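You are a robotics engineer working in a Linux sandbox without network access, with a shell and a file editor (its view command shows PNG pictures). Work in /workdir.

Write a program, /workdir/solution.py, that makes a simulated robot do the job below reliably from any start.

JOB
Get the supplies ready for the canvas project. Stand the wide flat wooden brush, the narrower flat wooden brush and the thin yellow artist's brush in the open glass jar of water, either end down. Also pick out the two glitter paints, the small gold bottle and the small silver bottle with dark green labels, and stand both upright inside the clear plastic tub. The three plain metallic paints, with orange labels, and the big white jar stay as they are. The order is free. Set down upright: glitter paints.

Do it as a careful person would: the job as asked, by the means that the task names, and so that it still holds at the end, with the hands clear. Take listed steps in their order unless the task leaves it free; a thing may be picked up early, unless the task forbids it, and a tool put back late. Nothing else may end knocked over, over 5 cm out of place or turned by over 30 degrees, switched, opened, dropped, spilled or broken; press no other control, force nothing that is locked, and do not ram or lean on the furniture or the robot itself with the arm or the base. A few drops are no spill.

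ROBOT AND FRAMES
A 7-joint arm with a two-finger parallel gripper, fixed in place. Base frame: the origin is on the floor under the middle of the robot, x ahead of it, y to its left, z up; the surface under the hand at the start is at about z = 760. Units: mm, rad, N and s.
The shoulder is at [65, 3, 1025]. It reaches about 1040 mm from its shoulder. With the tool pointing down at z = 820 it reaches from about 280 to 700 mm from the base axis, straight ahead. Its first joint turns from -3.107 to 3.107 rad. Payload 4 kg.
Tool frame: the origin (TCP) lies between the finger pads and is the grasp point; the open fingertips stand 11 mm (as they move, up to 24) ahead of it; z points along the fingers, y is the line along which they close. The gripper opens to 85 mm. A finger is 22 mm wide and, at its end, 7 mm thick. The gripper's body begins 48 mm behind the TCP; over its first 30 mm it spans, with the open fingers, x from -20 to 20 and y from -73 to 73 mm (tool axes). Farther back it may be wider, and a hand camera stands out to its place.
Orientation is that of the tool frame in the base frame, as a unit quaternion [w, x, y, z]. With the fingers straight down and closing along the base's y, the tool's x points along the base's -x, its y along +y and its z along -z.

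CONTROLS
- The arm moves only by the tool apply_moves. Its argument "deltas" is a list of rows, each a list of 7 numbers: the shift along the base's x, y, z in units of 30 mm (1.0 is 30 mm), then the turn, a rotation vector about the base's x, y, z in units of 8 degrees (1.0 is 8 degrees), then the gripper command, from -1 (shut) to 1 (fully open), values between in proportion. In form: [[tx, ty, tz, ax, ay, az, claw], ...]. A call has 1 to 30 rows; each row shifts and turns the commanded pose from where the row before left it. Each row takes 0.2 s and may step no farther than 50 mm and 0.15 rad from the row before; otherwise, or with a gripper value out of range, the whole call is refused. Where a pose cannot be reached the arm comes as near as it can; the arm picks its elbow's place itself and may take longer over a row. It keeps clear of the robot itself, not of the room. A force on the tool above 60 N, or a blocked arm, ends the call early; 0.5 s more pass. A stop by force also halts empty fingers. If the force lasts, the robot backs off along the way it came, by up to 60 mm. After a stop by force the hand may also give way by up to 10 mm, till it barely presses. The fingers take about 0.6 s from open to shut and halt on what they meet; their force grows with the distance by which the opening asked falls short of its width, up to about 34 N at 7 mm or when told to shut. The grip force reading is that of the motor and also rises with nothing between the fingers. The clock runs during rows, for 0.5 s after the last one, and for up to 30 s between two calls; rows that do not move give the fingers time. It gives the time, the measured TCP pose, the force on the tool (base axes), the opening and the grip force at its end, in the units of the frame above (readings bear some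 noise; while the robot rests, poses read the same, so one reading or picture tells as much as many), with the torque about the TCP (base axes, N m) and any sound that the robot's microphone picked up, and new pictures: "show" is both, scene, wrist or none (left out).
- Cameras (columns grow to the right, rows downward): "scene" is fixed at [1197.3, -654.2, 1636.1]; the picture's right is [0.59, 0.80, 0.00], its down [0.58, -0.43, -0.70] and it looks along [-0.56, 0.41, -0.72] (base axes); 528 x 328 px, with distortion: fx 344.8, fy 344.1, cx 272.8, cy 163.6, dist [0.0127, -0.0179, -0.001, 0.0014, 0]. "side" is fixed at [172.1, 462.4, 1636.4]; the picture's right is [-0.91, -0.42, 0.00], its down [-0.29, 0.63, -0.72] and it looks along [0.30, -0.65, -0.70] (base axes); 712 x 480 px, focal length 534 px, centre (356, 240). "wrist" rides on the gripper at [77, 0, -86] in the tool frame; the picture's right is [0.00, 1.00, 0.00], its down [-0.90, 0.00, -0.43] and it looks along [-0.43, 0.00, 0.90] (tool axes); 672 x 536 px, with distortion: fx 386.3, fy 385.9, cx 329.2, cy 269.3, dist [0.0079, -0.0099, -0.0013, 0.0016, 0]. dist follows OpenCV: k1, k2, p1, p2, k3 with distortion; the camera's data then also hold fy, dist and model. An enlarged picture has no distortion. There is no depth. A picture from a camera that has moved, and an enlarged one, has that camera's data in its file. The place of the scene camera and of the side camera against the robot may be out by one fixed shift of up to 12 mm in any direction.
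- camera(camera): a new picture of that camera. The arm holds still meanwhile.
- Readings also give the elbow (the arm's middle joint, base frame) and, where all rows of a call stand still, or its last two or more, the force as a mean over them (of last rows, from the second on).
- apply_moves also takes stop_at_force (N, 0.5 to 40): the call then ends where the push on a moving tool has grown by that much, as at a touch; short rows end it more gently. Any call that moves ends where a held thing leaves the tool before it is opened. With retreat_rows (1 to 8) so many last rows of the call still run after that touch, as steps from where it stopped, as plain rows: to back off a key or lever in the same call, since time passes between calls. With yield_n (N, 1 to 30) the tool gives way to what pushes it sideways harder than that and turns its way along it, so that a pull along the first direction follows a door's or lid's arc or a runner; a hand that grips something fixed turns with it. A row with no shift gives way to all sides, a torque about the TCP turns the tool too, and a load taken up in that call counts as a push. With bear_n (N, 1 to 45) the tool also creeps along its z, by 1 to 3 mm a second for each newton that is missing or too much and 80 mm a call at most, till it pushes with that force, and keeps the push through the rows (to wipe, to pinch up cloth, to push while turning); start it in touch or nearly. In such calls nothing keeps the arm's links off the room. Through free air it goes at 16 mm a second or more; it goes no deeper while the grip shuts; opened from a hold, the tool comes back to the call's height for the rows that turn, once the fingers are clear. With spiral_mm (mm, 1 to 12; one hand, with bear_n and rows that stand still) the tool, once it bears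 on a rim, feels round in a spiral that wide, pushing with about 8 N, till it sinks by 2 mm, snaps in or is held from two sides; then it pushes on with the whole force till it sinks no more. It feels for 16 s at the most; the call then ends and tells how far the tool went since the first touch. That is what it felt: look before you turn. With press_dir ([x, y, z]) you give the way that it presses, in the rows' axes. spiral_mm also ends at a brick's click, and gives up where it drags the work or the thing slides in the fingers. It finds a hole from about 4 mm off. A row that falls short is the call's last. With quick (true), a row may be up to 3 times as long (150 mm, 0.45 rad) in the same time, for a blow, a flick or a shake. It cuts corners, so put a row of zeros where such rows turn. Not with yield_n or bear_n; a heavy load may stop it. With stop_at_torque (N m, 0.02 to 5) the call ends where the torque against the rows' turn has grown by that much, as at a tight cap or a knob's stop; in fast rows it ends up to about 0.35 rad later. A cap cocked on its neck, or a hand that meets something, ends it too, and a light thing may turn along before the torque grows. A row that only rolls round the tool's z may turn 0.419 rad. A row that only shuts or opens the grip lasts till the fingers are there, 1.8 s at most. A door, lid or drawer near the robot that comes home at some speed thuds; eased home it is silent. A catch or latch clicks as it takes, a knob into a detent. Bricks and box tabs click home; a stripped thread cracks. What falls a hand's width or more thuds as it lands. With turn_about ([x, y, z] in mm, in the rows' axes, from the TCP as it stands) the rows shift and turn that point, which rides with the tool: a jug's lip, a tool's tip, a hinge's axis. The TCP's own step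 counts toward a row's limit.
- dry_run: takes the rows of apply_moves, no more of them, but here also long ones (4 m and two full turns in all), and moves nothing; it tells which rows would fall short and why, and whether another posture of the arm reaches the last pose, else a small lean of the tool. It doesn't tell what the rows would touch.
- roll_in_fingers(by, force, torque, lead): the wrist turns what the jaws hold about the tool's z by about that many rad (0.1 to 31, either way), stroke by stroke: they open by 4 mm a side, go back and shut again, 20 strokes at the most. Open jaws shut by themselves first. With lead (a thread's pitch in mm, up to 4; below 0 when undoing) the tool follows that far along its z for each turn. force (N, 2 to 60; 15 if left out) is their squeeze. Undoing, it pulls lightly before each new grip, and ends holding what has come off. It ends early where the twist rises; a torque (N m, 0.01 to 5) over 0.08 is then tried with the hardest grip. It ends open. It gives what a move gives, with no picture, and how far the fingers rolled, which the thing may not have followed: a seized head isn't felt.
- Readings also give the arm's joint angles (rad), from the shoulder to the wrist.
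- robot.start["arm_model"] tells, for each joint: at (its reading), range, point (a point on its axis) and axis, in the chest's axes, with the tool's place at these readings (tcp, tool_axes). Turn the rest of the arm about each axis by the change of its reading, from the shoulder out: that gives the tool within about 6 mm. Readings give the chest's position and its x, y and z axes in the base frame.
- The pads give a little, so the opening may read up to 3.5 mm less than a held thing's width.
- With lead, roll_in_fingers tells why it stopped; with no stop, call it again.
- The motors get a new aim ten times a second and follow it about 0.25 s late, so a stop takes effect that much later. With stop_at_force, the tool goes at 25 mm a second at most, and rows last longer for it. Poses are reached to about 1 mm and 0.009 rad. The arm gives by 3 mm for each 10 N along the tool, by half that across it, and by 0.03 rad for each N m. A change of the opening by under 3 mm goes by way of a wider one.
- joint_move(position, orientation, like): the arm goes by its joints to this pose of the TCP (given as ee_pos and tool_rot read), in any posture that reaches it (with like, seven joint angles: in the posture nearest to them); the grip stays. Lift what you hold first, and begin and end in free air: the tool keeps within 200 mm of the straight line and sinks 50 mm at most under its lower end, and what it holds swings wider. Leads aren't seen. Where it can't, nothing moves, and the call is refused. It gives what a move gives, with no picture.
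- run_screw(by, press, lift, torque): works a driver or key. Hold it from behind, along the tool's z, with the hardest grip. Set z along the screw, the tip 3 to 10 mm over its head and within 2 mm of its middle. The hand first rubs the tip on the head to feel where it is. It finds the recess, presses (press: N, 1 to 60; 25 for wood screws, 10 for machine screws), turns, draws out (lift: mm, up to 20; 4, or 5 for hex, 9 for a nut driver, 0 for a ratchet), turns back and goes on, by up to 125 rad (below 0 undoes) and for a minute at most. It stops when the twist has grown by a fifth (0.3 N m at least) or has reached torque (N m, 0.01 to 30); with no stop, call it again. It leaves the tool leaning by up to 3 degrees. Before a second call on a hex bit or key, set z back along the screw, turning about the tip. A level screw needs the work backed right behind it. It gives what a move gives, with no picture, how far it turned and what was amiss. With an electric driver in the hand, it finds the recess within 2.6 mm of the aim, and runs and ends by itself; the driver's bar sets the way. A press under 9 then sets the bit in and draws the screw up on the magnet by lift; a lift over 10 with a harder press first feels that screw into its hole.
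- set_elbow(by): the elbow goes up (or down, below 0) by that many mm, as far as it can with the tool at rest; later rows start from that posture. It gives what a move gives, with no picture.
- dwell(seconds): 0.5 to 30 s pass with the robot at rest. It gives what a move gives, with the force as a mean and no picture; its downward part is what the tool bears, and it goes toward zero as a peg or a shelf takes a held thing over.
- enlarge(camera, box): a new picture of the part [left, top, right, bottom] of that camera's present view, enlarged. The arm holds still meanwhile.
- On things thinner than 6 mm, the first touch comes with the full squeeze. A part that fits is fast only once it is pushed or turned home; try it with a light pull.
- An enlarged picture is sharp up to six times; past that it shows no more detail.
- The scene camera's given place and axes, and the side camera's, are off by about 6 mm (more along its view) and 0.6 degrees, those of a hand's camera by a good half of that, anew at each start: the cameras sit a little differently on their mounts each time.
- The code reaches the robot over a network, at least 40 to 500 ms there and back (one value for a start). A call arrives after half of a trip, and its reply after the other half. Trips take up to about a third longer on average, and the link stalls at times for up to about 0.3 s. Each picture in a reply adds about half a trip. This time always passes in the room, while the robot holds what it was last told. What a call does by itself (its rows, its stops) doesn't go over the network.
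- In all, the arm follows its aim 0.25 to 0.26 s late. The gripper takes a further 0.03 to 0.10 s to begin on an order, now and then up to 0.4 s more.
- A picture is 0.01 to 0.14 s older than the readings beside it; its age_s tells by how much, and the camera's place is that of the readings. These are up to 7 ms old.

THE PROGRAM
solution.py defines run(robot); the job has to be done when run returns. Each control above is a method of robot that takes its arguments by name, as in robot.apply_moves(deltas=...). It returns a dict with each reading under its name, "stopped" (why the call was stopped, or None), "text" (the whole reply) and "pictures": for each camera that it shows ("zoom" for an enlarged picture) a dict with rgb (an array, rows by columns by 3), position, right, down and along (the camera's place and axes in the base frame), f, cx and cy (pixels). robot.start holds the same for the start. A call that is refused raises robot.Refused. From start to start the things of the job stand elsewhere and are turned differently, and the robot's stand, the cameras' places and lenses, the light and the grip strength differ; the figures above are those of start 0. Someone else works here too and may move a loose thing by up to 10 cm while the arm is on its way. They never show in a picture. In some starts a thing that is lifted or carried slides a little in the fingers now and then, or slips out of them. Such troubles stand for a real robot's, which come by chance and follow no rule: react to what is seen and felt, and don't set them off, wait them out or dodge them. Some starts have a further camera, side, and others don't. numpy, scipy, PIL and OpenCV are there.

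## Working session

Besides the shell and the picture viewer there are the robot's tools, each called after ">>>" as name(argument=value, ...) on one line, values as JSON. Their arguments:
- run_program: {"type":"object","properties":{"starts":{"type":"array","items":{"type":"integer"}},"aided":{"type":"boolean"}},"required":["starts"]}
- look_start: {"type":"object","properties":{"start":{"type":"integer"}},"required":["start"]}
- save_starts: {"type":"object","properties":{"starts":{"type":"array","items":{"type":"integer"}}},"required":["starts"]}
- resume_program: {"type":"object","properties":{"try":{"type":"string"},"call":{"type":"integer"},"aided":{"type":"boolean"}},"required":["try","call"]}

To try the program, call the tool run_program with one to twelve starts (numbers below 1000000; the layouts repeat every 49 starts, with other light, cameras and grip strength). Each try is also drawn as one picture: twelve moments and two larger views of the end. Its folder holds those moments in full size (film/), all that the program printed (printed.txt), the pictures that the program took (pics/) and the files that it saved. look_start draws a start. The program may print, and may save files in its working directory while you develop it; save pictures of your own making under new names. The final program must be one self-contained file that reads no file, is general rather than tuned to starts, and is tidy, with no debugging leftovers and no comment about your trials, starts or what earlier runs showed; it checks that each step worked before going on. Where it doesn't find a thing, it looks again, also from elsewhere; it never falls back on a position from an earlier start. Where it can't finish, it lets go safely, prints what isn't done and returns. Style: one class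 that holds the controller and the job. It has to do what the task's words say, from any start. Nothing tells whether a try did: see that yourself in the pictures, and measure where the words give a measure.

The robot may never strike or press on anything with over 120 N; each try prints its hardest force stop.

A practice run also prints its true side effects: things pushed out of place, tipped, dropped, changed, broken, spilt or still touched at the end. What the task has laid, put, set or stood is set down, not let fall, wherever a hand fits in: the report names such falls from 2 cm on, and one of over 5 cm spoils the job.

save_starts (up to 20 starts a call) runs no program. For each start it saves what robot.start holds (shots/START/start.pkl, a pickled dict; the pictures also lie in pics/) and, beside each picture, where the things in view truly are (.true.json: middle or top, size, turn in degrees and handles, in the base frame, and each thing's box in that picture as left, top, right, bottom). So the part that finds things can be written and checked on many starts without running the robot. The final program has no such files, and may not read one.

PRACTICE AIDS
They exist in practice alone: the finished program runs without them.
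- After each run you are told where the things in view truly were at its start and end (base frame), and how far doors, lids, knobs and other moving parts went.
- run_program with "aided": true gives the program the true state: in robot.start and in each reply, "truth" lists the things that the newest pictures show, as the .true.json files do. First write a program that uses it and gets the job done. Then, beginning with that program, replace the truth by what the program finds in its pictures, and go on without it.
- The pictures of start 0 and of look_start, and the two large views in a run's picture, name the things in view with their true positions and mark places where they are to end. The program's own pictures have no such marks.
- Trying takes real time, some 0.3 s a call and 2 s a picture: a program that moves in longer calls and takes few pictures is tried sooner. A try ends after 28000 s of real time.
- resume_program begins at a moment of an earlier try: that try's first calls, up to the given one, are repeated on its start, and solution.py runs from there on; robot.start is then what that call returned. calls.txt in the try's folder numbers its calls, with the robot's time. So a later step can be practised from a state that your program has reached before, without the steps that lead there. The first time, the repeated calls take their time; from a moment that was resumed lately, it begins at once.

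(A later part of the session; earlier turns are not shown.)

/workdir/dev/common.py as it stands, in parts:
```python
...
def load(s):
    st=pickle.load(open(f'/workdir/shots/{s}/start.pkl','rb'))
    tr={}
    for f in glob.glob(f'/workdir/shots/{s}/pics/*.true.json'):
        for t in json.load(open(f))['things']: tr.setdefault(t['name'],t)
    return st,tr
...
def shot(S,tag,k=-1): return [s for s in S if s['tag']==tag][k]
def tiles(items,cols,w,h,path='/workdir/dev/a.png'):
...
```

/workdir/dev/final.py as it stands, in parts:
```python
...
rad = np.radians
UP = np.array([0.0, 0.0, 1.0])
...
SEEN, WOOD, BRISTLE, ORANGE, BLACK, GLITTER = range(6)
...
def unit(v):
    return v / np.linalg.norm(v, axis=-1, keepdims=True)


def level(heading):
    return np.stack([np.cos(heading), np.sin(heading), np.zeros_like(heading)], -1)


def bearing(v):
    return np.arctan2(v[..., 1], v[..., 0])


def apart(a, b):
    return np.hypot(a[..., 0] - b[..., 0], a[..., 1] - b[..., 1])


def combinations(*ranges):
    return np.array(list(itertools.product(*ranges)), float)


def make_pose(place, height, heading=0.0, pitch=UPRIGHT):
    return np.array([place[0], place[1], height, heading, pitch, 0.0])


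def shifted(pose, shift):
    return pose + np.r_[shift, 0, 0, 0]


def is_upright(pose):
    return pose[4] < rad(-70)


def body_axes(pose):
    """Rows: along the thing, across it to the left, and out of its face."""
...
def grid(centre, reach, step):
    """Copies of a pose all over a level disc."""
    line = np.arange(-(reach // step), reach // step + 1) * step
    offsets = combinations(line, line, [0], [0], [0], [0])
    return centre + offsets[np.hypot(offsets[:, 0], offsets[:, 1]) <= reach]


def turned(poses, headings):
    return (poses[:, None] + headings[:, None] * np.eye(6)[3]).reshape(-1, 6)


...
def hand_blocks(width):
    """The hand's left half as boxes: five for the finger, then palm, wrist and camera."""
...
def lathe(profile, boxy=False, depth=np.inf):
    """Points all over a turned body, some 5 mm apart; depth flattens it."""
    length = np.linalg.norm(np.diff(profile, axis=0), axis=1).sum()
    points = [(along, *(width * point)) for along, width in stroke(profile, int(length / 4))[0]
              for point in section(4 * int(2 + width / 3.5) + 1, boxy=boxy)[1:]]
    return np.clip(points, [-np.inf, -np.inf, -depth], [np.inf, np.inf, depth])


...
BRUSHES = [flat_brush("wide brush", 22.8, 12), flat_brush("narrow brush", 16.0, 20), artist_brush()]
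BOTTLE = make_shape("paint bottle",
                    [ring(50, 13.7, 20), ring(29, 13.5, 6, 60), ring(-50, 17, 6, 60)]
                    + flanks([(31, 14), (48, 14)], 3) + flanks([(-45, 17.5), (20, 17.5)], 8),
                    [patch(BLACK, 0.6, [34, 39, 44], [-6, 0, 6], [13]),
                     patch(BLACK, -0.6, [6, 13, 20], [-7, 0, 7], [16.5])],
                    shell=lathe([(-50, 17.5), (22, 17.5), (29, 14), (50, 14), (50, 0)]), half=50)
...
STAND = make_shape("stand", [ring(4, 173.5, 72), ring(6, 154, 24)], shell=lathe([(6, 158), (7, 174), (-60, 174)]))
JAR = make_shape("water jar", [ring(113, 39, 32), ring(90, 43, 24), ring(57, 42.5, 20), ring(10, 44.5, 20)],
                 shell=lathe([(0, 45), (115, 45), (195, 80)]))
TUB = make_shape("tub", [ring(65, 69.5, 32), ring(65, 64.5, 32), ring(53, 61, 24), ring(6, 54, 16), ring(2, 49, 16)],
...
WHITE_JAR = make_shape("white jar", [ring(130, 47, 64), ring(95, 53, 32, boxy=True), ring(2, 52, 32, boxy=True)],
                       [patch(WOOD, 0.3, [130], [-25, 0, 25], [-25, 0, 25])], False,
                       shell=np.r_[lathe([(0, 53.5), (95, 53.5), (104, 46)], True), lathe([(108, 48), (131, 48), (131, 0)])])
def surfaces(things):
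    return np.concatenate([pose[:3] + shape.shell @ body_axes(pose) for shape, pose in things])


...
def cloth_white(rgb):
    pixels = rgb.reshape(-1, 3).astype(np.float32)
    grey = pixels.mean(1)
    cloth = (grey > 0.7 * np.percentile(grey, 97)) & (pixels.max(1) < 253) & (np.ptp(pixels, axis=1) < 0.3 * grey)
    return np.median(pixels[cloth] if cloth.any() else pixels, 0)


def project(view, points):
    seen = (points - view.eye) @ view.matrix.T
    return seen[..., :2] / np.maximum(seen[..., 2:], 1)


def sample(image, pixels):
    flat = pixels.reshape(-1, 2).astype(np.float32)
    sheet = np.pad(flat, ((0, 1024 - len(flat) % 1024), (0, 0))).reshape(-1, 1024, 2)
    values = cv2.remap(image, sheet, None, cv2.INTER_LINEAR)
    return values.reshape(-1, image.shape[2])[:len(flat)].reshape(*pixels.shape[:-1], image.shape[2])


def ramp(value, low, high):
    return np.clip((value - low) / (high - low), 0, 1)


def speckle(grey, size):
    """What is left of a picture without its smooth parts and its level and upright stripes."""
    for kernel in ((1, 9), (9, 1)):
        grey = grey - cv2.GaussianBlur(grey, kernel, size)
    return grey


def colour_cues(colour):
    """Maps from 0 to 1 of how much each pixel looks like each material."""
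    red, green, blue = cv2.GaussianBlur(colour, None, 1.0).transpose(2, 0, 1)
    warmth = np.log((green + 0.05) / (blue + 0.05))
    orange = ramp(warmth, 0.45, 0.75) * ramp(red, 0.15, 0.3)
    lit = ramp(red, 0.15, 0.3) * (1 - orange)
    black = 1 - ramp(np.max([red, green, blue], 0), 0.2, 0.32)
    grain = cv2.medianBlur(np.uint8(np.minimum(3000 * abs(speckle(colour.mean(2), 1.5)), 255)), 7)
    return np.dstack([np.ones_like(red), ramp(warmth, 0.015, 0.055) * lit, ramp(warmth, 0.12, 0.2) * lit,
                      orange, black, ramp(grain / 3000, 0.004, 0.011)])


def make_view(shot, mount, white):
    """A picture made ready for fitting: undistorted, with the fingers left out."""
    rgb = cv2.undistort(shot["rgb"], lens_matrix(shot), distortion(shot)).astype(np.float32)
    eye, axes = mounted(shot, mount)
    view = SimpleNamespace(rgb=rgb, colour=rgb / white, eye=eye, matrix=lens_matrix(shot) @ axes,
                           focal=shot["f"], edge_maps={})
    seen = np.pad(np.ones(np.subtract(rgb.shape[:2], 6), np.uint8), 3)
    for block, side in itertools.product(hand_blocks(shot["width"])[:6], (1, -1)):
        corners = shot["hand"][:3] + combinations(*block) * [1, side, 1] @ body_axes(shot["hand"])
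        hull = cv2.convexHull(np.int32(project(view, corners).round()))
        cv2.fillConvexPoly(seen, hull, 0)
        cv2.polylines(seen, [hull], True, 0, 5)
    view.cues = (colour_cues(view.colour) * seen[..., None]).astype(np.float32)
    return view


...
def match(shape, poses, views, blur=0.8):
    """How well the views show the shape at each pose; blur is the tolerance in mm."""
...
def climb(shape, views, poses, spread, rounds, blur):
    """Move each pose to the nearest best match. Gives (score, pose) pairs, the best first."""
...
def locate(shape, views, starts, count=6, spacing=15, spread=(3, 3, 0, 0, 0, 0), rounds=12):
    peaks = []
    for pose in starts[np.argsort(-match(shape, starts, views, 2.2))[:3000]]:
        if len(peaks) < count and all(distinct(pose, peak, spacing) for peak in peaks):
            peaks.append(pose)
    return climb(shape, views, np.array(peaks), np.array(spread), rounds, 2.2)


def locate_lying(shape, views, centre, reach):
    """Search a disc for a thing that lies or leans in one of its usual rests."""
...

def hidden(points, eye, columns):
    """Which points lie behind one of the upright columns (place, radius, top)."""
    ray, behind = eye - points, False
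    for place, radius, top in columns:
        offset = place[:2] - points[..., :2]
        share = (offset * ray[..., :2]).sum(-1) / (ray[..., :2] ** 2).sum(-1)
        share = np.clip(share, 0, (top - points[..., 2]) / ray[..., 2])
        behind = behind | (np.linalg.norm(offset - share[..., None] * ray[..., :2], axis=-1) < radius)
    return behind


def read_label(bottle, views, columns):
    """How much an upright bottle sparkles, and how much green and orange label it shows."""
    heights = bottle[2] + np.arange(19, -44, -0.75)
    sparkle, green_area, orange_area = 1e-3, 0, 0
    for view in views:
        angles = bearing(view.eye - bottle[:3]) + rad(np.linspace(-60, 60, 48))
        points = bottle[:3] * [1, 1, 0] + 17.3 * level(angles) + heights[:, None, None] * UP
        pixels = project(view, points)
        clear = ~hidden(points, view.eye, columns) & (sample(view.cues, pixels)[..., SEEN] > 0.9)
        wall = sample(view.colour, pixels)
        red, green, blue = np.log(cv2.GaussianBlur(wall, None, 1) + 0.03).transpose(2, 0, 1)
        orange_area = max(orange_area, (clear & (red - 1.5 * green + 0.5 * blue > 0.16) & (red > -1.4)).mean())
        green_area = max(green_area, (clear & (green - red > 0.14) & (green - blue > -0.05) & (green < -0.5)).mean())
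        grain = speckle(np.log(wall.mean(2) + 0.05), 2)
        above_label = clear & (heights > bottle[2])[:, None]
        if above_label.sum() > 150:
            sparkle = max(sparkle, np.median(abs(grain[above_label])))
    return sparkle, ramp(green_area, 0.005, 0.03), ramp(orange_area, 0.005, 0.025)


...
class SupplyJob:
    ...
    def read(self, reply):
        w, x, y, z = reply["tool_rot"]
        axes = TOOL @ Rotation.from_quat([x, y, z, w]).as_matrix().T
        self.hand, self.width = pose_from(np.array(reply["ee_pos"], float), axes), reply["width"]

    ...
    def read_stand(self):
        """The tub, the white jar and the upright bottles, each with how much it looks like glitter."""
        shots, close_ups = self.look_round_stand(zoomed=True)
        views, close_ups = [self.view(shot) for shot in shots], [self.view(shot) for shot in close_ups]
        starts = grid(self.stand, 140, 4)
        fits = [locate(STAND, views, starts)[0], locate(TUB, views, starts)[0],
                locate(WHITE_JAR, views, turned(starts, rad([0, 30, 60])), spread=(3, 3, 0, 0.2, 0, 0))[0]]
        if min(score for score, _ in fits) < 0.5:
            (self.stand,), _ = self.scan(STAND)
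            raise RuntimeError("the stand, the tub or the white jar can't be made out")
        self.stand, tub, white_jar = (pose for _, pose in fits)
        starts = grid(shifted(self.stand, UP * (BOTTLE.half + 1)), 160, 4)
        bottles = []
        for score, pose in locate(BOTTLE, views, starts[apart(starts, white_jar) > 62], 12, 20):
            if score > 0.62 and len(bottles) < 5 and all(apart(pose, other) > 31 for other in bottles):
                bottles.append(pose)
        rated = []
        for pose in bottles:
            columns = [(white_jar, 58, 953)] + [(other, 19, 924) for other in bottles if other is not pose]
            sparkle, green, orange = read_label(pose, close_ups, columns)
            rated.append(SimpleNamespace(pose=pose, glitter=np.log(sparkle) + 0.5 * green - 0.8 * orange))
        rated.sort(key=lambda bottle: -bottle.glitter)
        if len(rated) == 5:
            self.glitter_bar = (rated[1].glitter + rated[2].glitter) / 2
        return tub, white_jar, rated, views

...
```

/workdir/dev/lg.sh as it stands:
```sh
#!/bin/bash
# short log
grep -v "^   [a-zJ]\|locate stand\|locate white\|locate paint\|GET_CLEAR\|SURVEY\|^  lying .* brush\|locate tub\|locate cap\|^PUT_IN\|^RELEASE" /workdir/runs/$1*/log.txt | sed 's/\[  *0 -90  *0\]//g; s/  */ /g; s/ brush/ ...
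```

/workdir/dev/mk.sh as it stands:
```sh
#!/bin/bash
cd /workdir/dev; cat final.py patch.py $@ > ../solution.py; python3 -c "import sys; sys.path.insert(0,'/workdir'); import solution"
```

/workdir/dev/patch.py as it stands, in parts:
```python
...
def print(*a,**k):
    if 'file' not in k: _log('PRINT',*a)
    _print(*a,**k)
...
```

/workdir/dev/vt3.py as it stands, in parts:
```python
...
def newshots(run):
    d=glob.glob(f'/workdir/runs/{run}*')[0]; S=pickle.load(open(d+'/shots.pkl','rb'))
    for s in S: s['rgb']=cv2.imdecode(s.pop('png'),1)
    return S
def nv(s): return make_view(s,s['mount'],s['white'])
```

```bash
cd /workdir/dev; cat > t_gap.py <<'E'
from final import *
h=np.r_[988.5,-40.5,926.4,rad(23),rad(-60),0]
B=lambda x,y:(BOTTLE,make_pose([x,y],872))
for n,t in dict(silver=B(930,-85),gold=B(911,-22),pearl=B(886,-68),own=B(1003,-35),wj=(WHITE_JAR,make_pose([961,60],821,0)),intub=B(864,34)).items():
    o=surfaces([t]); x,y,z=body_axes(h)@(o-h[:3]).T
    D=np.array([np.max([b[0,0]-x,x-b[0,1],abs(y)-b[1,1],b[1,0]-abs(y),b[2,0]-z,z-b[2,1]],0) for b in hand_blocks(38)]); bi,pi=np.unravel_index(D.argmin(),D.shape)
    print(n,D.min(1).round(1),bi,np.round([x[pi],y[pi],z[pi]]))
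E
python3 t_gap.py; ls ../runs/018_start1031/film; grep -n "PICK paint bottle \[972" -A8 ../runs/018_start1032/log.txt | cut -c1-200;  grep -n "can't rise" -B9 ../runs/018_start1032/log.txt | cut -c1-250
```

```text
silver [28.9 29.4 13.8 19.8 22.3 12.8  6.6 34.2] 6 [-47. -20.  71.]
gold [23.2 25.3 10.2 16.2 16.2  9.2 12.8 34. ] 5 [-29.  49.  41.]
pearl [52.9 54.6 32.8 36.7 36.7 29.7  7.7 49.7] 6 [-50.  16.  77.]
own [ 4.5 11.5 20.4 25.9 38.2 51.8 81.8 87.8] 0 [-10. -14. -25.]
wj [16.6 12.5 16.4  5.5  2.5 22.  41.  44. ] 4 [13. 67. 28.]
intub [73.7 67.7 61.7 50.3 38.8 54.7 57.7 57.3] 4 [-50. 103.  68.]
00_0s.png
01_52s.png
02_127s.png
03_184s.png
04_297s.png
05_429s.png
06_673s.png
07_923s.png
08_1141s.png
09_1340s.png
10_1653s.png
11_1844s.png
537:PICK paint bottle [972.7  96.5 872. ] [  0 -90   0] room 4.9 open 38 hold [39.    0.35 13.  ] hand [962.6 103.4 915.4] [-34 -70   0]
538-   mv [962.6 103.4 945.4] [-34 -70   0] err [-0.1 -0.1 -0.1] q [ 0.5  1.3  0.5  0.5  0.8  0.8 -1.5] w 38.3 g 0.1 t 1054.4  
539-   mv [962.6 103.4 915.4] [-34 -70   0] err [-0.  -0.2 -0.2] q [ 0.5  1.4  0.5  0.5  0.8  0.8 -1.6] w 38.3 g 0.0 t 1057.6 {'stop_at_force': 3} 
540-   mv [962.6 103.4 915.4] [-34 -70   0] err [-0.  -0.2  0.3] q [ 0.5  1.4  0.5  0.5  0.8  0.8 -1.6] w 28.5 g 28.1 t 1059.2  
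541-   mv [962.6 103.4 965.4] [-34 -70   0] err [ 0.2 -0.3  0.9] q [ 0.5  1.3  0.5  0.5  0.8  0.8 -1.5] w 28.5 g 28.8 t 1061.0  
542-PUT_IN_TUB real 2110
543-PRINT Setback: the paint bottle slipped out of the fingers
544-GET_CLEAR real 2117
545-   mv [ 959.6  101.3 1080. ] [-34 -70   0] err [  3.1   1.2 -11.7] q [ 0.4  1.3  0.4  0.3  0.7  1.  -1.2] w 0.0 g 23.2 t 1064.7  stopped in row 1: the held thing left the tool; th
438-PICK paint bottle [849.4  88.5 872. ] [  0 -90   0] room 10.1 open 38 hold [39.    1.05 13.  ] hand [842.9  87.8 922.3] [  6 -30   0]
439-   mv [842.9  87.8 952.3] [  6 -30   0] err [-0.3 -0.2 -0.2] q [ 0.2  0.9  0.3  0.9 -0.3  0.8  0.2] w 38.3 g 0.0 t 904.4  
440-   mv [842.9  87.8 922.3] [  6 -30   0] err [0.6 0.1 0.2] q [ 0.2  0.9  0.3  1.  -0.3  0.8  0.2] w 38.3 g 0.1 t 907.6 {'stop_at_force': 3} 
441-   mv [842.9  87.8 922.3] [  6 -30   0] err [0.6 0.1 0.5] q [ 0.2  0.9  0.3  1.  -0.3  0.8  0.2] w 28.3 g 28.9 t 909.2  
442-   mv [842.9  87.8 972.3] [  6 -30   0] err [ 1.2 -0.8  0.2] q [ 0.2  0.9  0.3  0.9 -0.4  0.9  0.2] w 28.3 g 29.0 t 911.0  
443-PUT_IN_TUB real 1882
444-PRINT Setback: the paint bottle slipped out of the fingers
445-GET_CLEAR real 1886
446-   mv [ 842.9   87.8 1080. ] [  6 -30   0] err [  1.2   0.1 -71.3] q [ 0.2  0.9  0.4  0.8 -0.3  1.   0.1] w 0.2 g 20.6 t 913.9  stopped in row 1: the held thing left the tool; th
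447:PRINT While getting clear: the hand can't rise clear
```

```bash
cd /workdir; dev/lg.sh 018_start1041 160 | grep -v "^HOLD\|locate\|^SEARCH.*narrow.*yellow': '.67[345]" | uniq | head -44; grep "lying wide" runs/018_start1041/log.txt | head -3
```

```text
SEARCH [664,-44.] {'narrow': '[681.3 -87.1 806.4] [174 26 -8]', 'yellow': '[678.5 -62.6 804.2] [180 26 0]'}
SEARCH [577,-200.] {'yellow': '[675.7 -62.5 801.5] [180 26 0]', 'narrow': '[681.2 -87.6 807.3] [174 27 -1]'}
SEARCH [489,-356.] {}
SEARCH [401,-512.] {}
SEARCH [899,-60.] {}
PRINT Setback: the wide can't be seen
SEARCH [664,-44.] {'yellow': '[674.9 -62.5 803.8] [180 26 0]', 'narrow': '[682.8 -87,807.5] [175 25 3]'}
SEARCH [577,-200.] {'yellow': '[676.9 -62.4 801.8] [180 26 0]', 'narrow': '[681.4 -87.4 806.9] [174 27 -1]'}
SEARCH [489,-356.] {}
SEARCH [401,-512.] {}
SEARCH [899,-60.] {}
PRINT Setback: the wide can't be seen
SEARCH [577,-200.] {'yellow': '[676.2 -62.4 801.6] [180 27 0]', 'narrow': '[681.3 -87.4 806.7] [174 27 -1]'}
SEARCH [489,-356.] {}
SEARCH [401,-512.] {}
SEARCH [899,-60.] {}
PRINT Setback: the wide can't be seen
SEARCH [577,-200.] {'yellow': '[676.1 -62.5 801.7] [180 27 0]', 'narrow': '[681.4 -87.5 807.1] [174 27 -2]'}
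SEARCH [489,-356.] {}
SEARCH [401,-512.] {}
SEARCH [899,-60.] {}
PRINT Setback: the wide can't be seen
SEARCH [577,-200.] {'yellow': '[676.1 -62.4 802.3] [180 26 0]', 'narrow': '[681.4 -87.4 808,] [174 28 -3]'}
SEARCH [489,-356.] {}
SEARCH [401,-512.] {}
SEARCH [899,-60.] {}
PRINT Setback: the wide can't be seen
SEARCH [577,-200.] {'yellow': '[675.8 -62.6 801.6] [180 27 0]', 'narrow': '[681.4 -87.5 806.9] [174 27 -1]'}
SEARCH [489,-356.] {}
SEARCH [401,-512.] {}
SEARCH [899,-60.] {}
PRINT Setback: the wide can't be seen
SEARCH [577,-200.] {'yellow': '[676,-62.4 801.1] [180 26 0]', 'narrow': '[681.6 -87.3 806.6] [174 27 -1]'}
SEARCH [489,-356.] {}
SEARCH [401,-512.] {}
SEARCH [899,-60.] {}
PRINT Setback: the wide can't be seen
SEARCH [664,-44.] {'yellow': '[675,-62.7 802.1] [180 26 0]', 'narrow': '[682.4 -87.1 806.4] [175 26 -1]'}
SEARCH [577,-200.] {'yellow': '[676.7 -62.2 801.7] [180 26 0]', 'narrow': '[681.6 -87,806.4] [174 27 -1]'}
SEARCH [489,-356.] {}
SEARCH [401,-512.] {}
SEARCH [899,-60.] {}
PRINT Setback: the wide can't be seen
SEARCH [664,-44.] {'yellow': '[674.9 -62.6 802.3] [180 26 0]', 'narrow': '[681.8 -87.1 806.3] [174 26 -9]'}
  lying wide brush 1.36 [681.2 -87.6 808.6] [173  28 -11];
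  lying wide brush 1.38 [680.9 -87.7 808.6] [174  28   2];
  lying wide brush 0.26 [ 496.4 -368.8  789.8] [246 -18   5];
```

```bash
cd /workdir; dev/lg.sh 018_start1055 160 | grep -v "^HOLD\|locate" | uniq | head -32 | tail -29; grep -n "shot" runs/018_start1032/log.txt | awk -F: '$1>545' | head -8 | tr '\n' ' '; grep "locate paint" runs/018_start1032/log.txt | sed -n 4,6p
```

```text
PRINT Setback: the wide slipped out of the fingers
SEARCH [-3,-502.] {}
SEARCH [465,-478.] {'yellow': '[468.5 -485.3 802.4] [135 26 0]', 'narrow': '[455.7 -507.1 805.9] [129 26 -9]'}
SEARCH [314,-483.] {'yellow': '[469,-485.8 800.6] [135 26 0]', 'narrow': '[455.5 -507,805.4] [129 27 0]'}
SEARCH [163,-488.] {}
SEARCH [629,-647.] {}
SEARCH [465,-478.] {'narrow': '[455.6 -507.4 805.2] [129 26 -10]', 'yellow': '[468.2 -485.6 801,] [135 27 0]'}
DRAG [421.1 -476.1 813.3] [128 32 -11] 0 [-20,-16,0.]
SEARCH [465,-478.] {'yellow': '[469.9 -487,803.9] [135 26 0]', 'narrow': '[450.6 -514.6 806.2] [129 26 -14]'}
PICK narrow [450.6 -514.6 806.2] [129 26 -14] room 1.6 open 32 hold [48.5 0.1 12.42] hand [416.4 -478,794.8] [127 32 -14]
DROP INJECTED row 5
PRINT Setback: the narrow slipped out of the fingers
SEARCH [103,-536.] {'narrow': '[15.6 -580.5 762.2] [229 0 1]'}
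PICK narrow [15.6 -580.5 762.2] [229 0 1] room 10.5 open 32 hold [48.5 0.1 12.42] hand [-17.6 -617.6 774.6] [-131 6 1]
SEARCH [12,-493.] {}
SEARCH [465,-478.] {'yellow': '[467.5 -483.8 800.8] [135 26 0]'}
PICK yellow [467.5 -483.8 800.8] [135 26 0] room 50.0 open 22 hold [45,0.1 12.85] hand [433.6 -450.9 791.8] [135 32 0]
SEARCH [11,-493.] {}
STAND tub [585.4 -606.6] wj [687.2 -670.9] bar -4.17 [678,-545.] -2.65 [674,-584.] -3.12 [594,-693.] -5.23 [562,-751.] -5.33 [543,-708.] -5.68
PICK bottle [678.4 -544.7 872,] room 8.0 open 38 hold [39,0.79 13,] hand [677.4 -535.5 920.2] [-84 -45 0]
STAND tub [585.4 -606.5] wj [687,-670.7] bar -3.85 [603,-622.] -2.86 [673,-583.] -3.06 [594,-693.] -4.65 [562,-751.] -5.22 [544,-708.] -5.69
PICK bottle [673.4 -583.4 872,] room 7.9 open 38 hold [39,0.87 13,] hand [670.7 -575.5 921,] [-71 -40 0]
DROP INJECTED row 1
PRINT Setback: the bottle slipped out of the fingers
STAND tub [577.9 -606.5] wj [687.3 -671.1] bar -3.85 [594,-638.] -2.78 [594,-693.] -5.28 [563,-752.] -5.29 [544,-708.] -5.45
 lying fallen bottle 1.47 [578.3 -605.3 841.3] [216 -3 0]; 0.99 [395.4 -693.8 852.5] [329 -9 0]; 0.95 [480.2 -716.7 826.7] [139 -8 0];
PRINT Setback: the fingers have no room at the fallen glitter paint
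STAND tub [577.9 -606.3] wj [687.2 -670.6] bar -3.85 [594,-638.] -2.85 [594,-693.] -5.32 [563,-751.] -5.37 [544,-708.] -5.65
 lying fallen bottle 1.50 [578.3 -605.1 841.4] [216 -3 0]; 0.95 [391.5 -691.2 849.9] [319 0 0]; 0.94 [764.5 -549.7 840.2] [310 -7 0];
551:   shot 71 552:   shot 72 557:   shot 73 558:   shot 74 563:   shot 75 564:   shot 76 578:   shot 77 583:   shot 78   locate paint bottle [ 885.  -118.8  872. ] [  0 -90   0] [1.08, 0.93, 0.93, 0.88, 0.85, 0.45, 0.43]
  locate paint bottle [ 885.3 -118.9  872. ] [  0 -90   0] [1.02, 0.99, 0.9, 0.87, 0.48, 0.45, 0.43]
  locate paint bottle [ 885.3 -119.   872. ] [  0 -90   0] [1.05, 0.94, 0.92, 0.88, 0.46, 0.46, 0.45]
```

```bash
cd /workdir; dev/lg.sh 018_start1041 160 | grep -v "^HOLD\|locate" | sed -n '48,200p' | awk '!s[substr($0,1,28)]++' | head -30; grep -n "shot\|SEARCH\|PICK" runs/018_start1041/log.txt | head -16 | cut -c1-22 | tr '\n' ' '; cd dev; cat > t_v2.py <<'E'
from vt3 import *
T=[]
for a in sys.argv[1:]:
    run,ids=a.split(':'); S=newshots(run); T+=[(run[-4:]+' '+i,S[int(i)]['rgb']) for i in ids.split(',')]; del S
tiles(T,min(3,len(T)),504,402)
E
python3 t_v2.py 018_start1041:1,4,9 018_start1032:71,72,73 && echo ok
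```

```text
PRINT Setback: the wide can't be seen
SEARCH [664,-44.] {'yellow': '[674.9 -62.6 802.3] [180 26 0]', 'narrow': '[681.8 -87.1 806.3] [174 26 -9]'}
DRAG [635.3 -88.6 814.6] [173 32 -9] 0 [-3,-26,0.]
SEARCH [664,-44.] {'narrow': '[686.8 -93.4 807.8] [172 26 -14]', 'yellow': '[674.6 -62.7 802.9] [180 27 0]', 'wide': '[666.4 -144.4 767.7] [161 2 2]'}
DRAG [640,-96,815.3] [170 32 -15] 0 [-4,-26,0.]
PICK narrow [680.6 -106.3 803.7] [168 24 -19] room 3.8 open 32 hold [48.5 0.1 12.42] hand [630.6 -99.5 794.3] [166 30 -20]
DROP INJECTED row 17
PRINT Setback: the narrow slipped out of the fingers
SEARCH [488,-459.] {'narrow': '[516.3 -408,772.5] [270 -3 18]'}
PRINT Setback: the narrow is out of reach
PICK yellow [674.5 -62.4 803.2] [180 26 0] room 20.8 open 22 hold [45,0.1 12.85] hand [627.3 -62.8 794,] [-180 32 0]
DROP INJECTED row 16
PRINT Setback: the yellow slipped out of the fingers
SEARCH [488,-460.] {'narrow': '[512,-410,772.1] [272 -5 6]', 'yellow': '[558.9 -401.7 774.8] [241 -7 0]'}
DRAG [543.9 -432.5 807.1] [-119 -1 0] 0 [23,-13,0.]
SEARCH [488,-460.] {'yellow': '[569.5 -409.2 773.6] [240 -5 0]', 'narrow': '[511.5 -411.5 771.1] [273 -6 6]'}
DRAG [553.4 -440.7 804.6] [-120 1 0] 0 [22,-13,0.]
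DRAG [553.7 -447.1 790.6] [-118 9 0] 0 [23,-12,0.]
DRAG [556.3 -438,788.8] [-123 2 0] 0 [22,-14,0.]
DRAG [565.3 -454.3 791.1] [-125 7 0] 0 [21,-15,0.]
DRAG [566.6 -455,793.4] [-125 6 0] 0 [21,-15,0.]
DRAG [563.3 -458.3 790.3] [-125 8 0] 0 [21,-15,0.]
STAND tub [843.4 -65.8] wj [961.3 -39.2] bar -3.71 [865,44.] -2.81 [890,13.] -3.26 [930,-185.] -4.16 [911,-121.] -5.47 [886,-167.] -5.95
PICK bottle [865.2 44,872,] room 7.8 open 38 hold [39,0.87 13,] hand [858.6 49,921,] [-37 -40 0]
STAND tub [843.5 -65.9] wj [961.2 -39.2] bar -4.00 [868,-65.] -3.04 [889,13.] -3.22 [930,-185.] -4.78 [911,-121.] -4.86 [885,-167.] -5.87
PICK bottle [889.5 12.8 872,] room 8.7 open 38 hold [39,0.96 13,] hand [882.7 15.9 921.6] [-24 -35 0]
DROP INJECTED row 2
PRINT Setback: the bottle slipped out of the fingers
STAND tub [843.1 -66.4] wj [961.2 -39.2] bar -3.74 [868,-65.] -3.04 [887,9.] -3.30 [930,-184.] -4.19 [911,-121.] -4.73 [886,-167.] -5.92
PICK bottle [887.4 9,872,] room 7.8 open 38 hold [39,0.96 13,] hand [880.2 10.9 921.6] [-14 -35 0]
4:   shot 0 8:   shot 1 12:   shot 2 18:   shot 3 23:   shot 4 28:   shot 5 33:   shot 6 38:   shot 7 43:   shot 8 49:   shot 9 54:   shot 10 58:SEARCH [664. -44.]  63:   shot 11 68:   shot 12 72:SEARCH [ 577. -200. 77:   shot 13 ok
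```

View /workdir/dev/a.png

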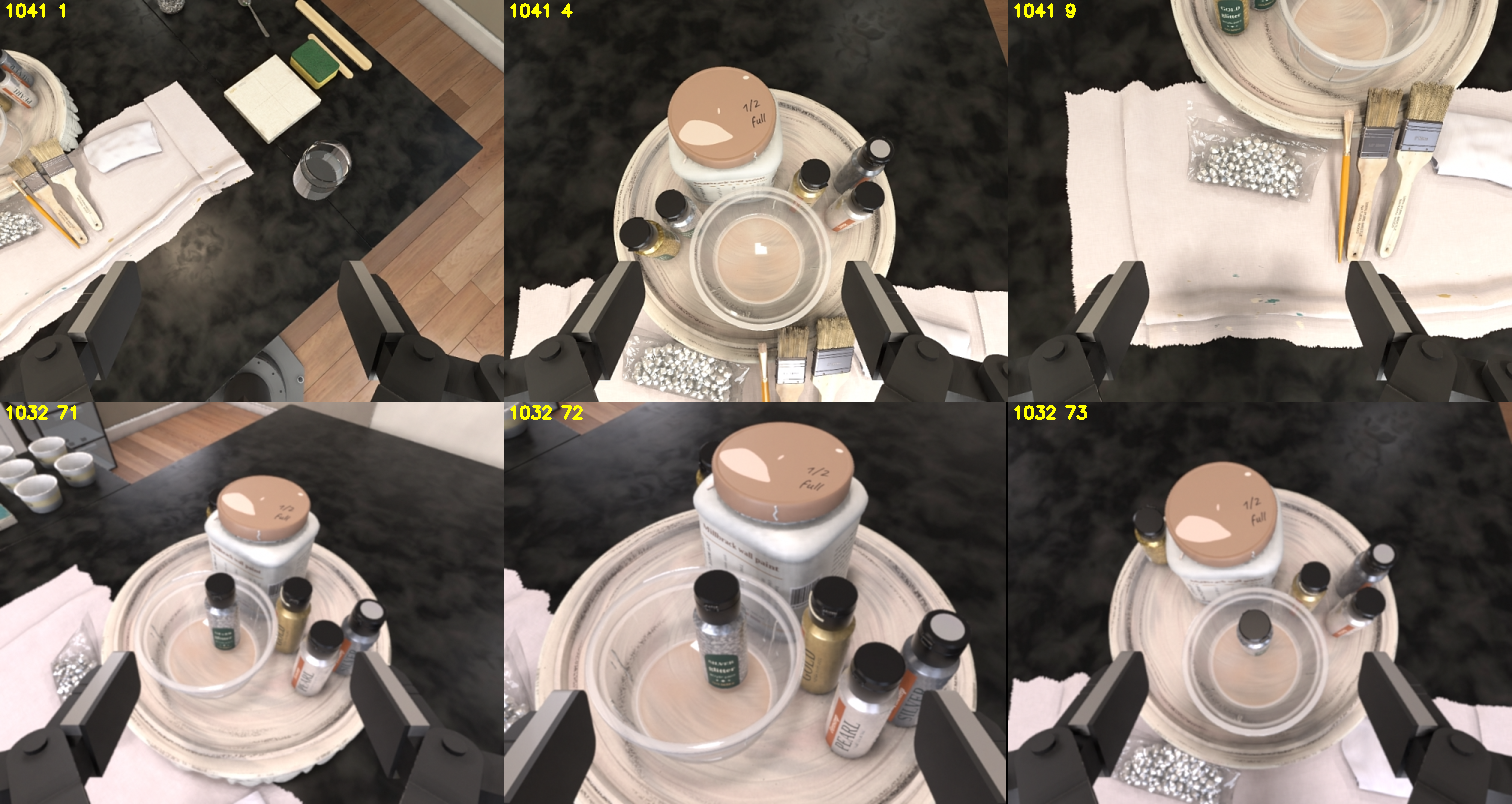

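```bash
cd /workdir/dev; cat > t_ov.py <<'E'
from vt3 import *
S=newshots('018_start1041'); print(S[9]['white'])
vs=[nv(S[9]),nv(S[10])]; true=np.r_[686,-131,803,rad(170),rad(23),rad(-18.5)]
print(match(BRUSHES[0],true[None],vs),climb(BRUSHES[0],vs,true[None],np.array([2,2,2,.02,.02,.05]),10,1)[0][0])
for v in vs:
    for o in (0,65,-80):
        u=project(v,true[:3]+o*body_axes(true)[0])[None]; print(o,sample(v.rgb,u),sample(v.cues,u).round(2))
T=[]
for v in vs: T+=[('',v.rgb[80:380,250:650]),('',v.cues[80:380,250:650,1:4]*255)]
tiles(T,4,400,300)
E
python3 t_ov.py
```

```text
[232. 215. 198.]
[1.39647634] 1.5000277658714352
0 [[254.94629 250.53125 226.92871]] [[1.   0.03 0.   0.   0.   0.  ]]
65 [[254.96094 254.6289  237.02344]] [[1. 0. 0. 0. 0. 0.]]
-80 [[187.51172 163.52539 122.08789]] [[1.   1.   0.93 0.   0.   1.  ]]
0 [[255.     254.7168 245.0918]] [[1. 0. 0. 0. 0. 0.]]
65 [[255.      255.      240.13281]] [[1. 0. 0. 0. 0. 0.]]
-80 [[220.64844 191.9375  144.96094]] [[1.   1.   0.78 0.   0.   0.09]]
```

```bash
cd /workdir/dev; grep "lying fallen" ../runs/018_start1041/log.txt | cut -c1-190; grep -c "DROP INJ" ../runs/018_start1055/log.txt; cat > t_sp.py <<'E'
from vt3 import *
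import re
D=[]
for run in ['016','017_start1030','017_start1033','017_start1034','017_start1036','018_start1031','018_start1032','018_start1041','018_start1055']:
    S=newshots(run); L=open(glob.glob('/workdir/runs/'+run+'*')[0]+'/log.txt').read().split('\n'); n=0
    for i,l in enumerate(L):
        if l.startswith('STAND') and n<3:
            k=max(int(x.split()[1]) for x in L[max(0,i-25):i] if x.startswith('   shot')); n+=1
            txt=l if 'bar' in l else ' '.join(L[i:i+6]).split('locate')[0].split('lying')[0]
            pts=[np.array(m.split(),float) for m in re.findall(r'\[([-\d. ]+)\]',txt)]
            D.append((run,[S[k-4],S[k-2],S[k]],[S[k-5],S[k-3],S[k-1]],pts[0],pts[1],pts[2:7]))
    del S
pickle.dump(D,open('reads.pkl','wb')); print(len(D))
E
python3 t_sp.py; cat > t_sp2.py <<'E'
from vt3 import *
D=pickle.load(open('reads.pkl','rb')); T=[]
for run,zs,ws,tub,wj,bs in D[::2]:
    vs=[nv(z) for z in zs]; w=[nv(x) for x in ws]
    P=[locate(BOTTLE,w,grid(make_pose(b,872),2,2),1)[0][1] for b in bs]; out=[]
    for b in P:
        col=[(wj,58,953)]+[(o,19,924) for o in P if o is not b]; row=[]
        for view in vs:
            heights = b[2] + np.arange(19, -44, -0.75); angles = bearing(view.eye - b[:3]) + rad(np.linspace(-60, 60, 48))
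            points = b[:3] * [1, 1, 0] + 17.3 * level(angles) + heights[:, None, None] * UP; pixels = project(view, points)
            clear = ~hidden(points, view.eye, col) & (sample(view.cues, pixels)[..., SEEN] > 0.9); wall = sample(view.colour, pixels)
            g=abs(speckle(np.log(wall.mean(2)+.05),2)); m=clear&(heights>b[2])[:,None]
            row.append('%2.0f/%d'%(1000*np.median(g[m]) if m.any() else 0,m.sum()//100))
            if run[-4:] in('1033','1041') and len(T)<60: T.append(('',wall*180*(0.4+0.6*clear[...,None])))
        out.append(' '.join(row))
    print(run[-4:],' | '.join(out))
tiles(T,15,96,168)
E
python3 t_sp2.py
```

```text
  lying fallen paint bottle 1.30 [952.4  51.8 849.7] [ 40 -27   0]; 1.28 [949.8  50.7 850.2] [ 40 -27   0]; 1.26 [950.6  54.3 856.7] [ 45 -38   0];
  lying fallen paint bottle 1.10 [946.4  48.5 855.6] [ 44 -23   0]; 1.05 [948.7  48.7 862.6] [ 43 -36   0]; 1.03 [947.7  53.1 856.9] [ 47 -36   0];
  lying fallen paint bottle 0.93 [516.9 136.7 777.4] [251   3   0]; 0.92 [491.6 -96.5 768.7] [109  -8   0]; 0.91 [531.9 -54.7 861.9] [ 98 -35   0];
  lying fallen paint bottle 1.29 [954.7  53.9 848.7] [ 41 -29   0]; 1.28 [958.8  49.4 836.5] [30 -9  0]; 1.22 [949.6  51.9 851.8] [ 45 -36   0];
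  lying fallen paint bottle 1.30 [ 933.  -541.6  780.8] [180 -13   0]; 1.30 [ 932.5 -538.   784.9] [177 -10   0]; 1.26 [ 972.1 -532.1  780.8] [40 -7  0];
3
27
016 35/12 18/8 19/12 | 23/12 12/12 16/4 | 12/5  5/7 11/3 |  6/12  6/12  9/12 |  5/12  4/12  6/12
016 25/12  2/12 25/12 | 13/4  5/7  9/3 |  7/12  7/12  7/5 |  5/12  4/12  5/12 |  3/9  6/4  0/0
1030 18/11  5/11  8/12 | 11/12  4/12  8/3 |  3/12  2/12  5/12 |  8/5  3/7  5/2 |  2/12  2/12  3/12
1033 15/12  4/11  7/12 |  9/12  3/12  7/4 |  8/6  3/7  4/3 |  3/12  2/12  5/12 |  2/12  1/12  2/12
1033 13/12  1/12 11/12 | 10/5  3/12  9/12 |  6/4  2/7  4/3 |  3/12  2/12  5/12 |  2/12  1/12  3/12
1034 35/12 18/12 19/12 | 21/12 14/12 18/5 |  6/12  6/12 10/12 | 10/2  5/7 10/3 |  5/12  3/12  5/12
1036 32/12 15/12 19/12 | 20/12 12/12 17/5 | 12/1  5/6 10/3 |  6/12  5/12  8/12 |  4/12  3/12  5/12
1036 25/12 14/12 19/12 |  6/12  6/12  9/12 |  7/0  6/6  8/3 |  4/12  3/12  5/12
1031 13/12  1/12 11/12 | 16/12 10/12 13/2 |  4/10  2/12  5/6 |  5/2  3/6  5/3 |  3/12  2/12  3/12
1032 14/12  4/12  6/12 | 10/2 10/8 15/12 |  3/12  2/12  5/12 |  5/1  3/7  4/3 |  3/12  2/12  3/12
1032 14/12  3/12  6/12 |  8/2 10/8 15/12 |  7/1  3/7  4/3 |  3/12  2/12  5/12 |  3/12  2/12  3/12
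1041 29/12  4/12 29/12 | 25/12 13/12 21/12 | 15/6  6/7  9/3 |  7/12  5/12  9/5 |  5/12  4/12  6/12
1055 42/12 23/10 25/12 | 27/12 18/12 26/5 |  8/12  7/12 12/12 | 19/0  8/7  9/3 |  7/12  5/12  7/12
1055 36/12  6/12 36/12 |  9/12  7/12  9/0 | 10/1  7/7 11/3 |  6/12  5/12 10/12
```

View /workdir/dev/a.png

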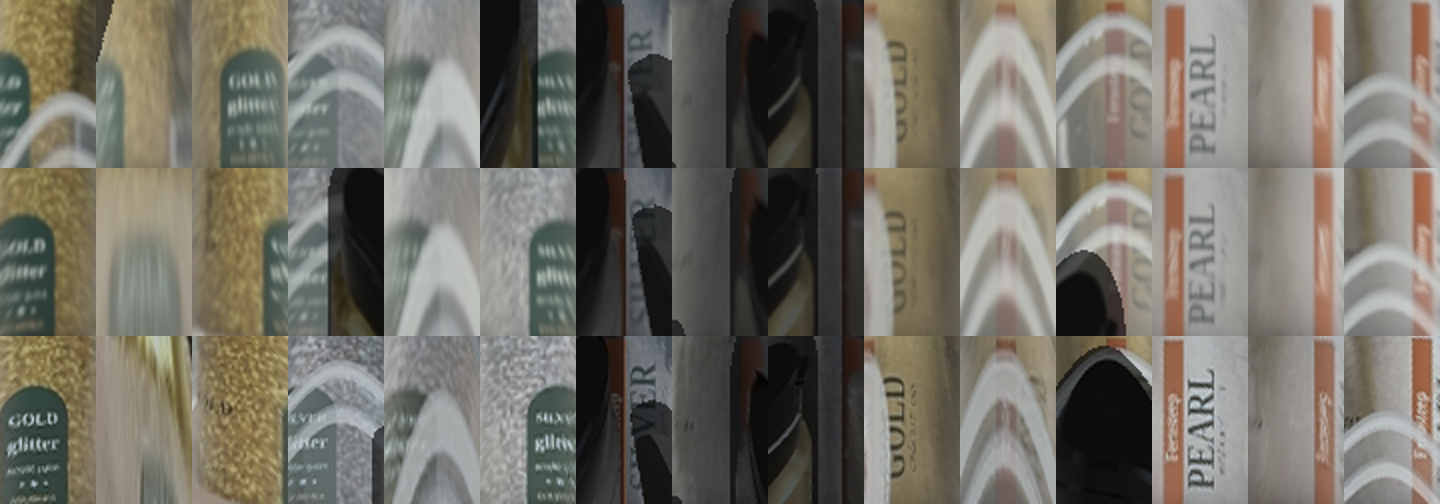

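```bash
cd /workdir/dev; cp final.py final_v1.py; python3 - <<'E'
s=open('final.py').read()
def rep(a,b,n=1):
    global s
    assert a in s, a
    s=s.replace(a,b) if n==0 else s.replace(a,b,n)
def cut(a,b,new):
    global s
    i=s.index(a); j=s.index(b,i); s=s[:i]+new+s[j:]
# cues
rep('''def colour_cues(colour):
    """Maps from 0 to 1 of how much each pixel looks like each material."""
''','''def colour_cues(rgb, white):
    """Maps from 0 to 1 of how much each pixel looks like each material. What is washed out may be wood."""
    colour = rgb / white
''')
rep('''    return np.dstack([np.ones_like(red), ramp(warmth, 0.015, 0.055) * lit, ramp(warmth, 0.12, 0.2) * lit,
                      orange, black, ramp(grain / 3000, 0.004, 0.011)])
''','''    wood = np.maximum(ramp(warmth, 0.015, 0.055) * lit, 0.9 * ramp(rgb[..., 1], 240, 252))
    return np.dstack([np.ones_like(red), wood, ramp(warmth, 0.12, 0.2) * lit, orange, black,
                      ramp(grain / 3000, 0.004, 0.011)])
''')
rep("colour_cues(view.colour)","colour_cues(rgb, white)")
rep('''def make_view(shot, mount, white):
    """A picture made ready for fitting: undistorted, with the fingers left out."""''','''def make_view(shot, mount, white, screens=()):
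    """A picture made ready for fitting: undistorted, with the fingers and other screening bodies left out."""''')
cut("    for block, side in itertools.product(hand_blocks(shot[","        hull = cv2.convexHull",'''    fingers = [shot["hand"][:3] + combinations(*block) * [1, side, 1] @ body_axes(shot["hand"])
               for block in hand_blocks(shot["width"])[:6] for side in (1, -1)]
    for corners in [*fingers, *screens]:
''')
rep("    pixels = rgb.reshape(-1, 3).astype(np.float32)","    pixels = rgb.reshape(-1, 3).astype(np.float32)")
# label on any axis
cut("    heights = bottle[2] + np.arange(19","        pixels = project(view, points)\n        clear",'''    heights, along = np.arange(19, -44, -0.75), body_axes(bottle)[0]
    angles = rad(np.linspace(-60, 60, 48))[:, None]
    sparkle, green_area, orange_area = 1e-3, 0, 0
    for view in views:
        side = unit(np.cross(along, view.eye - bottle[:3]))
        wall = 17.3 * (np.cos(angles) * np.cross(side, along) + np.sin(angles) * side)
        points = bottle[:3] + wall + heights[:, None, None] * along
''')
cut("        above_label = clear","    return sparkle,",'''        grain = abs(grain[clear & (heights > 0)[:, None]])
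        if grain.size:
            sparkle = max(sparkle, np.median(grain) * min(1, grain.size / 1100) ** 0.4)
''')
rep('''def hidden(points''','''def locate_bottles(views, stand, white_jar):
    """The five paints, as far as they stand upright on the stand or lean only a little."""
    starts = grid(shifted(stand, UP * (BOTTLE.half + 1)), 160, 4)
    starts = starts[apart(starts, white_jar) > 62]
    fits = locate(BOTTLE, views, starts, 12, 20)
    sure = [pose for score, pose in fits if score > 0.8]
    starts = starts[np.all([apart(starts, pose) > 31 for pose in sure + [white_jar]], 0)] + rad(12) * np.eye(6)[4]
    leaning = locate(BOTTLE, views, turned(starts, rad(np.arange(0, 360, 45))), 12, 20, (3, 3, 1, 0.3, 0.05, 0), 16)
    bottles = []
    for score, pose in sorted(fits + [(score - 0.12, pose) for score, pose in leaning], key=lambda fit: -fit[0]):
        if score > 0.62 and is_upright(pose) and all(apart(pose, other) > 31 for other in bottles):
            bottles.append(pose)
    return bottles[:5]


def hidden(points''')
cut("        starts = grid(shifted(self.stand, UP * (BOTTLE.half + 1)), 160, 4)","        for pose in bottles:\n            columns","        bottles, rated = locate_bottles(views, self.stand, white_jar), []\n")
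rep("shell=lathe([(0, 45), (115, 45), (195, 80)])","shell=lathe([(0, 45), (115, 45), (190, 58)])")
open('final.py','w').write(s)
E
cat > t_b2.py <<'E'
from vt3 import *
P=lambda p:'%s %s'%(p[:3].round(),np.degrees(p[3:]).round())
D=pickle.load(open('reads.pkl','rb')); S=newshots('018_start1032'); D.append(('x1032',[S[72],S[74],S[76]],[S[71],S[73],S[75]],np.r_[843,-18.],np.r_[961,9.],[]))
for run,zs,ws,tub,wj,bs in D[1::3]+D[-1:]:
    vs=[nv(z) for z in zs]; w=[nv(x) for x in ws]; st=locate(STAND,w,grid(make_pose((tub+wj)/2,821),30,4))[0][1]; t=time.time()
    B=locate_bottles(w,st,make_pose(wj,821)); out=[]
    for b in B:
        sp,g,o=read_label(b,vs,[(wj,58,953)]+[(o,19,924) for o in B if o is not b]); out.append((round(float(np.log(sp)+.5*g-.8*o),2),round(float(match(BOTTLE,b[None],w)[0]),2))+((P(b),) if abs(b[4]+np.pi/2)>.001 else ()))
    print(run[-5:],len(bs),sorted(out)[::-1],round(time.time()-t))
S=newshots('018_start1041')
for k in (9,11):
  vs=[nv(S[k]),nv(S[k+1])]
  for sh in BRUSHES: t=time.time(); r=locate_lying(sh,vs,np.r_[664,-44,780.],210); print(sh.name,'%.2f'%r[0][0],P(r[0][1]),round(time.time()-t))
E
python3 t_b2.py
```

```text
016 5 [(-3.05, 1.17), (-4.78, 0.88), (-5.45, 1.02), (-5.93, 1.23)] 3
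t1030 5 [(-3.55, 0.88), (-4.08, 0.92), (-5.37, 0.98), (-5.73, 0.84), (-6.67, 1.17)] 3
t1033 5 [(-3.72, 0.96), (-4.2, 0.95), (-6.0, 0.94), (-6.05, 0.93), (-6.82, 1.13)] 4
t1034 5 [(-2.86, 1.1), (-3.31, 1.08), (-4.8, 1.05), (-5.26, 0.98), (-6.0, 1.23)] 3
t1036 4 [(-3.15, 1.03), (-5.0, 1.02), (-5.37, 1.02), (-6.1, 1.22)] 3
t1031 5 [(-3.9, 1.13), (-4.13, 1.16), (-5.63, 0.94), (-6.48, 0.99), (-6.58, 1.08)] 3
t1032 5 [(-3.74, 0.99), (-4.25, 0.86), (-6.1, 0.94), (-6.65, 0.97), (-6.74, 1.05)] 4
t1041 5 [(-3.05, 0.96), (-3.22, 1.08), (-5.01, 0.87), (-5.07, 1.01), (-5.86, 1.17)] 3
t1055 5 [(-2.91, 1.11), (-3.07, 1.18), (-4.85, 1.01), (-5.66, 1.01), (-5.68, 1.2)] 3
x1032 0 [(-3.95, 1.02), (-5.68, 0.9), (-6.68, 1.06), (-6.68, 1.0)] 3
wide brush 1.80 [ 686. -132.  803.] [170.  23. -18.] 5
narrow brush 1.85 [681. -87. 806.] [174.  26.  -9.] 5
yellow brush 1.82 [675. -63. 802.] [180.  26.   0.] 1
wide brush 1.78 [ 687. -132.  804.] [170.  23. -18.] 4
narrow brush 1.84 [681. -87. 807.] [174.  27.   0.] 3
yellow brush 2.03 [676. -63. 802.] [181.  26.   0.] 2
```

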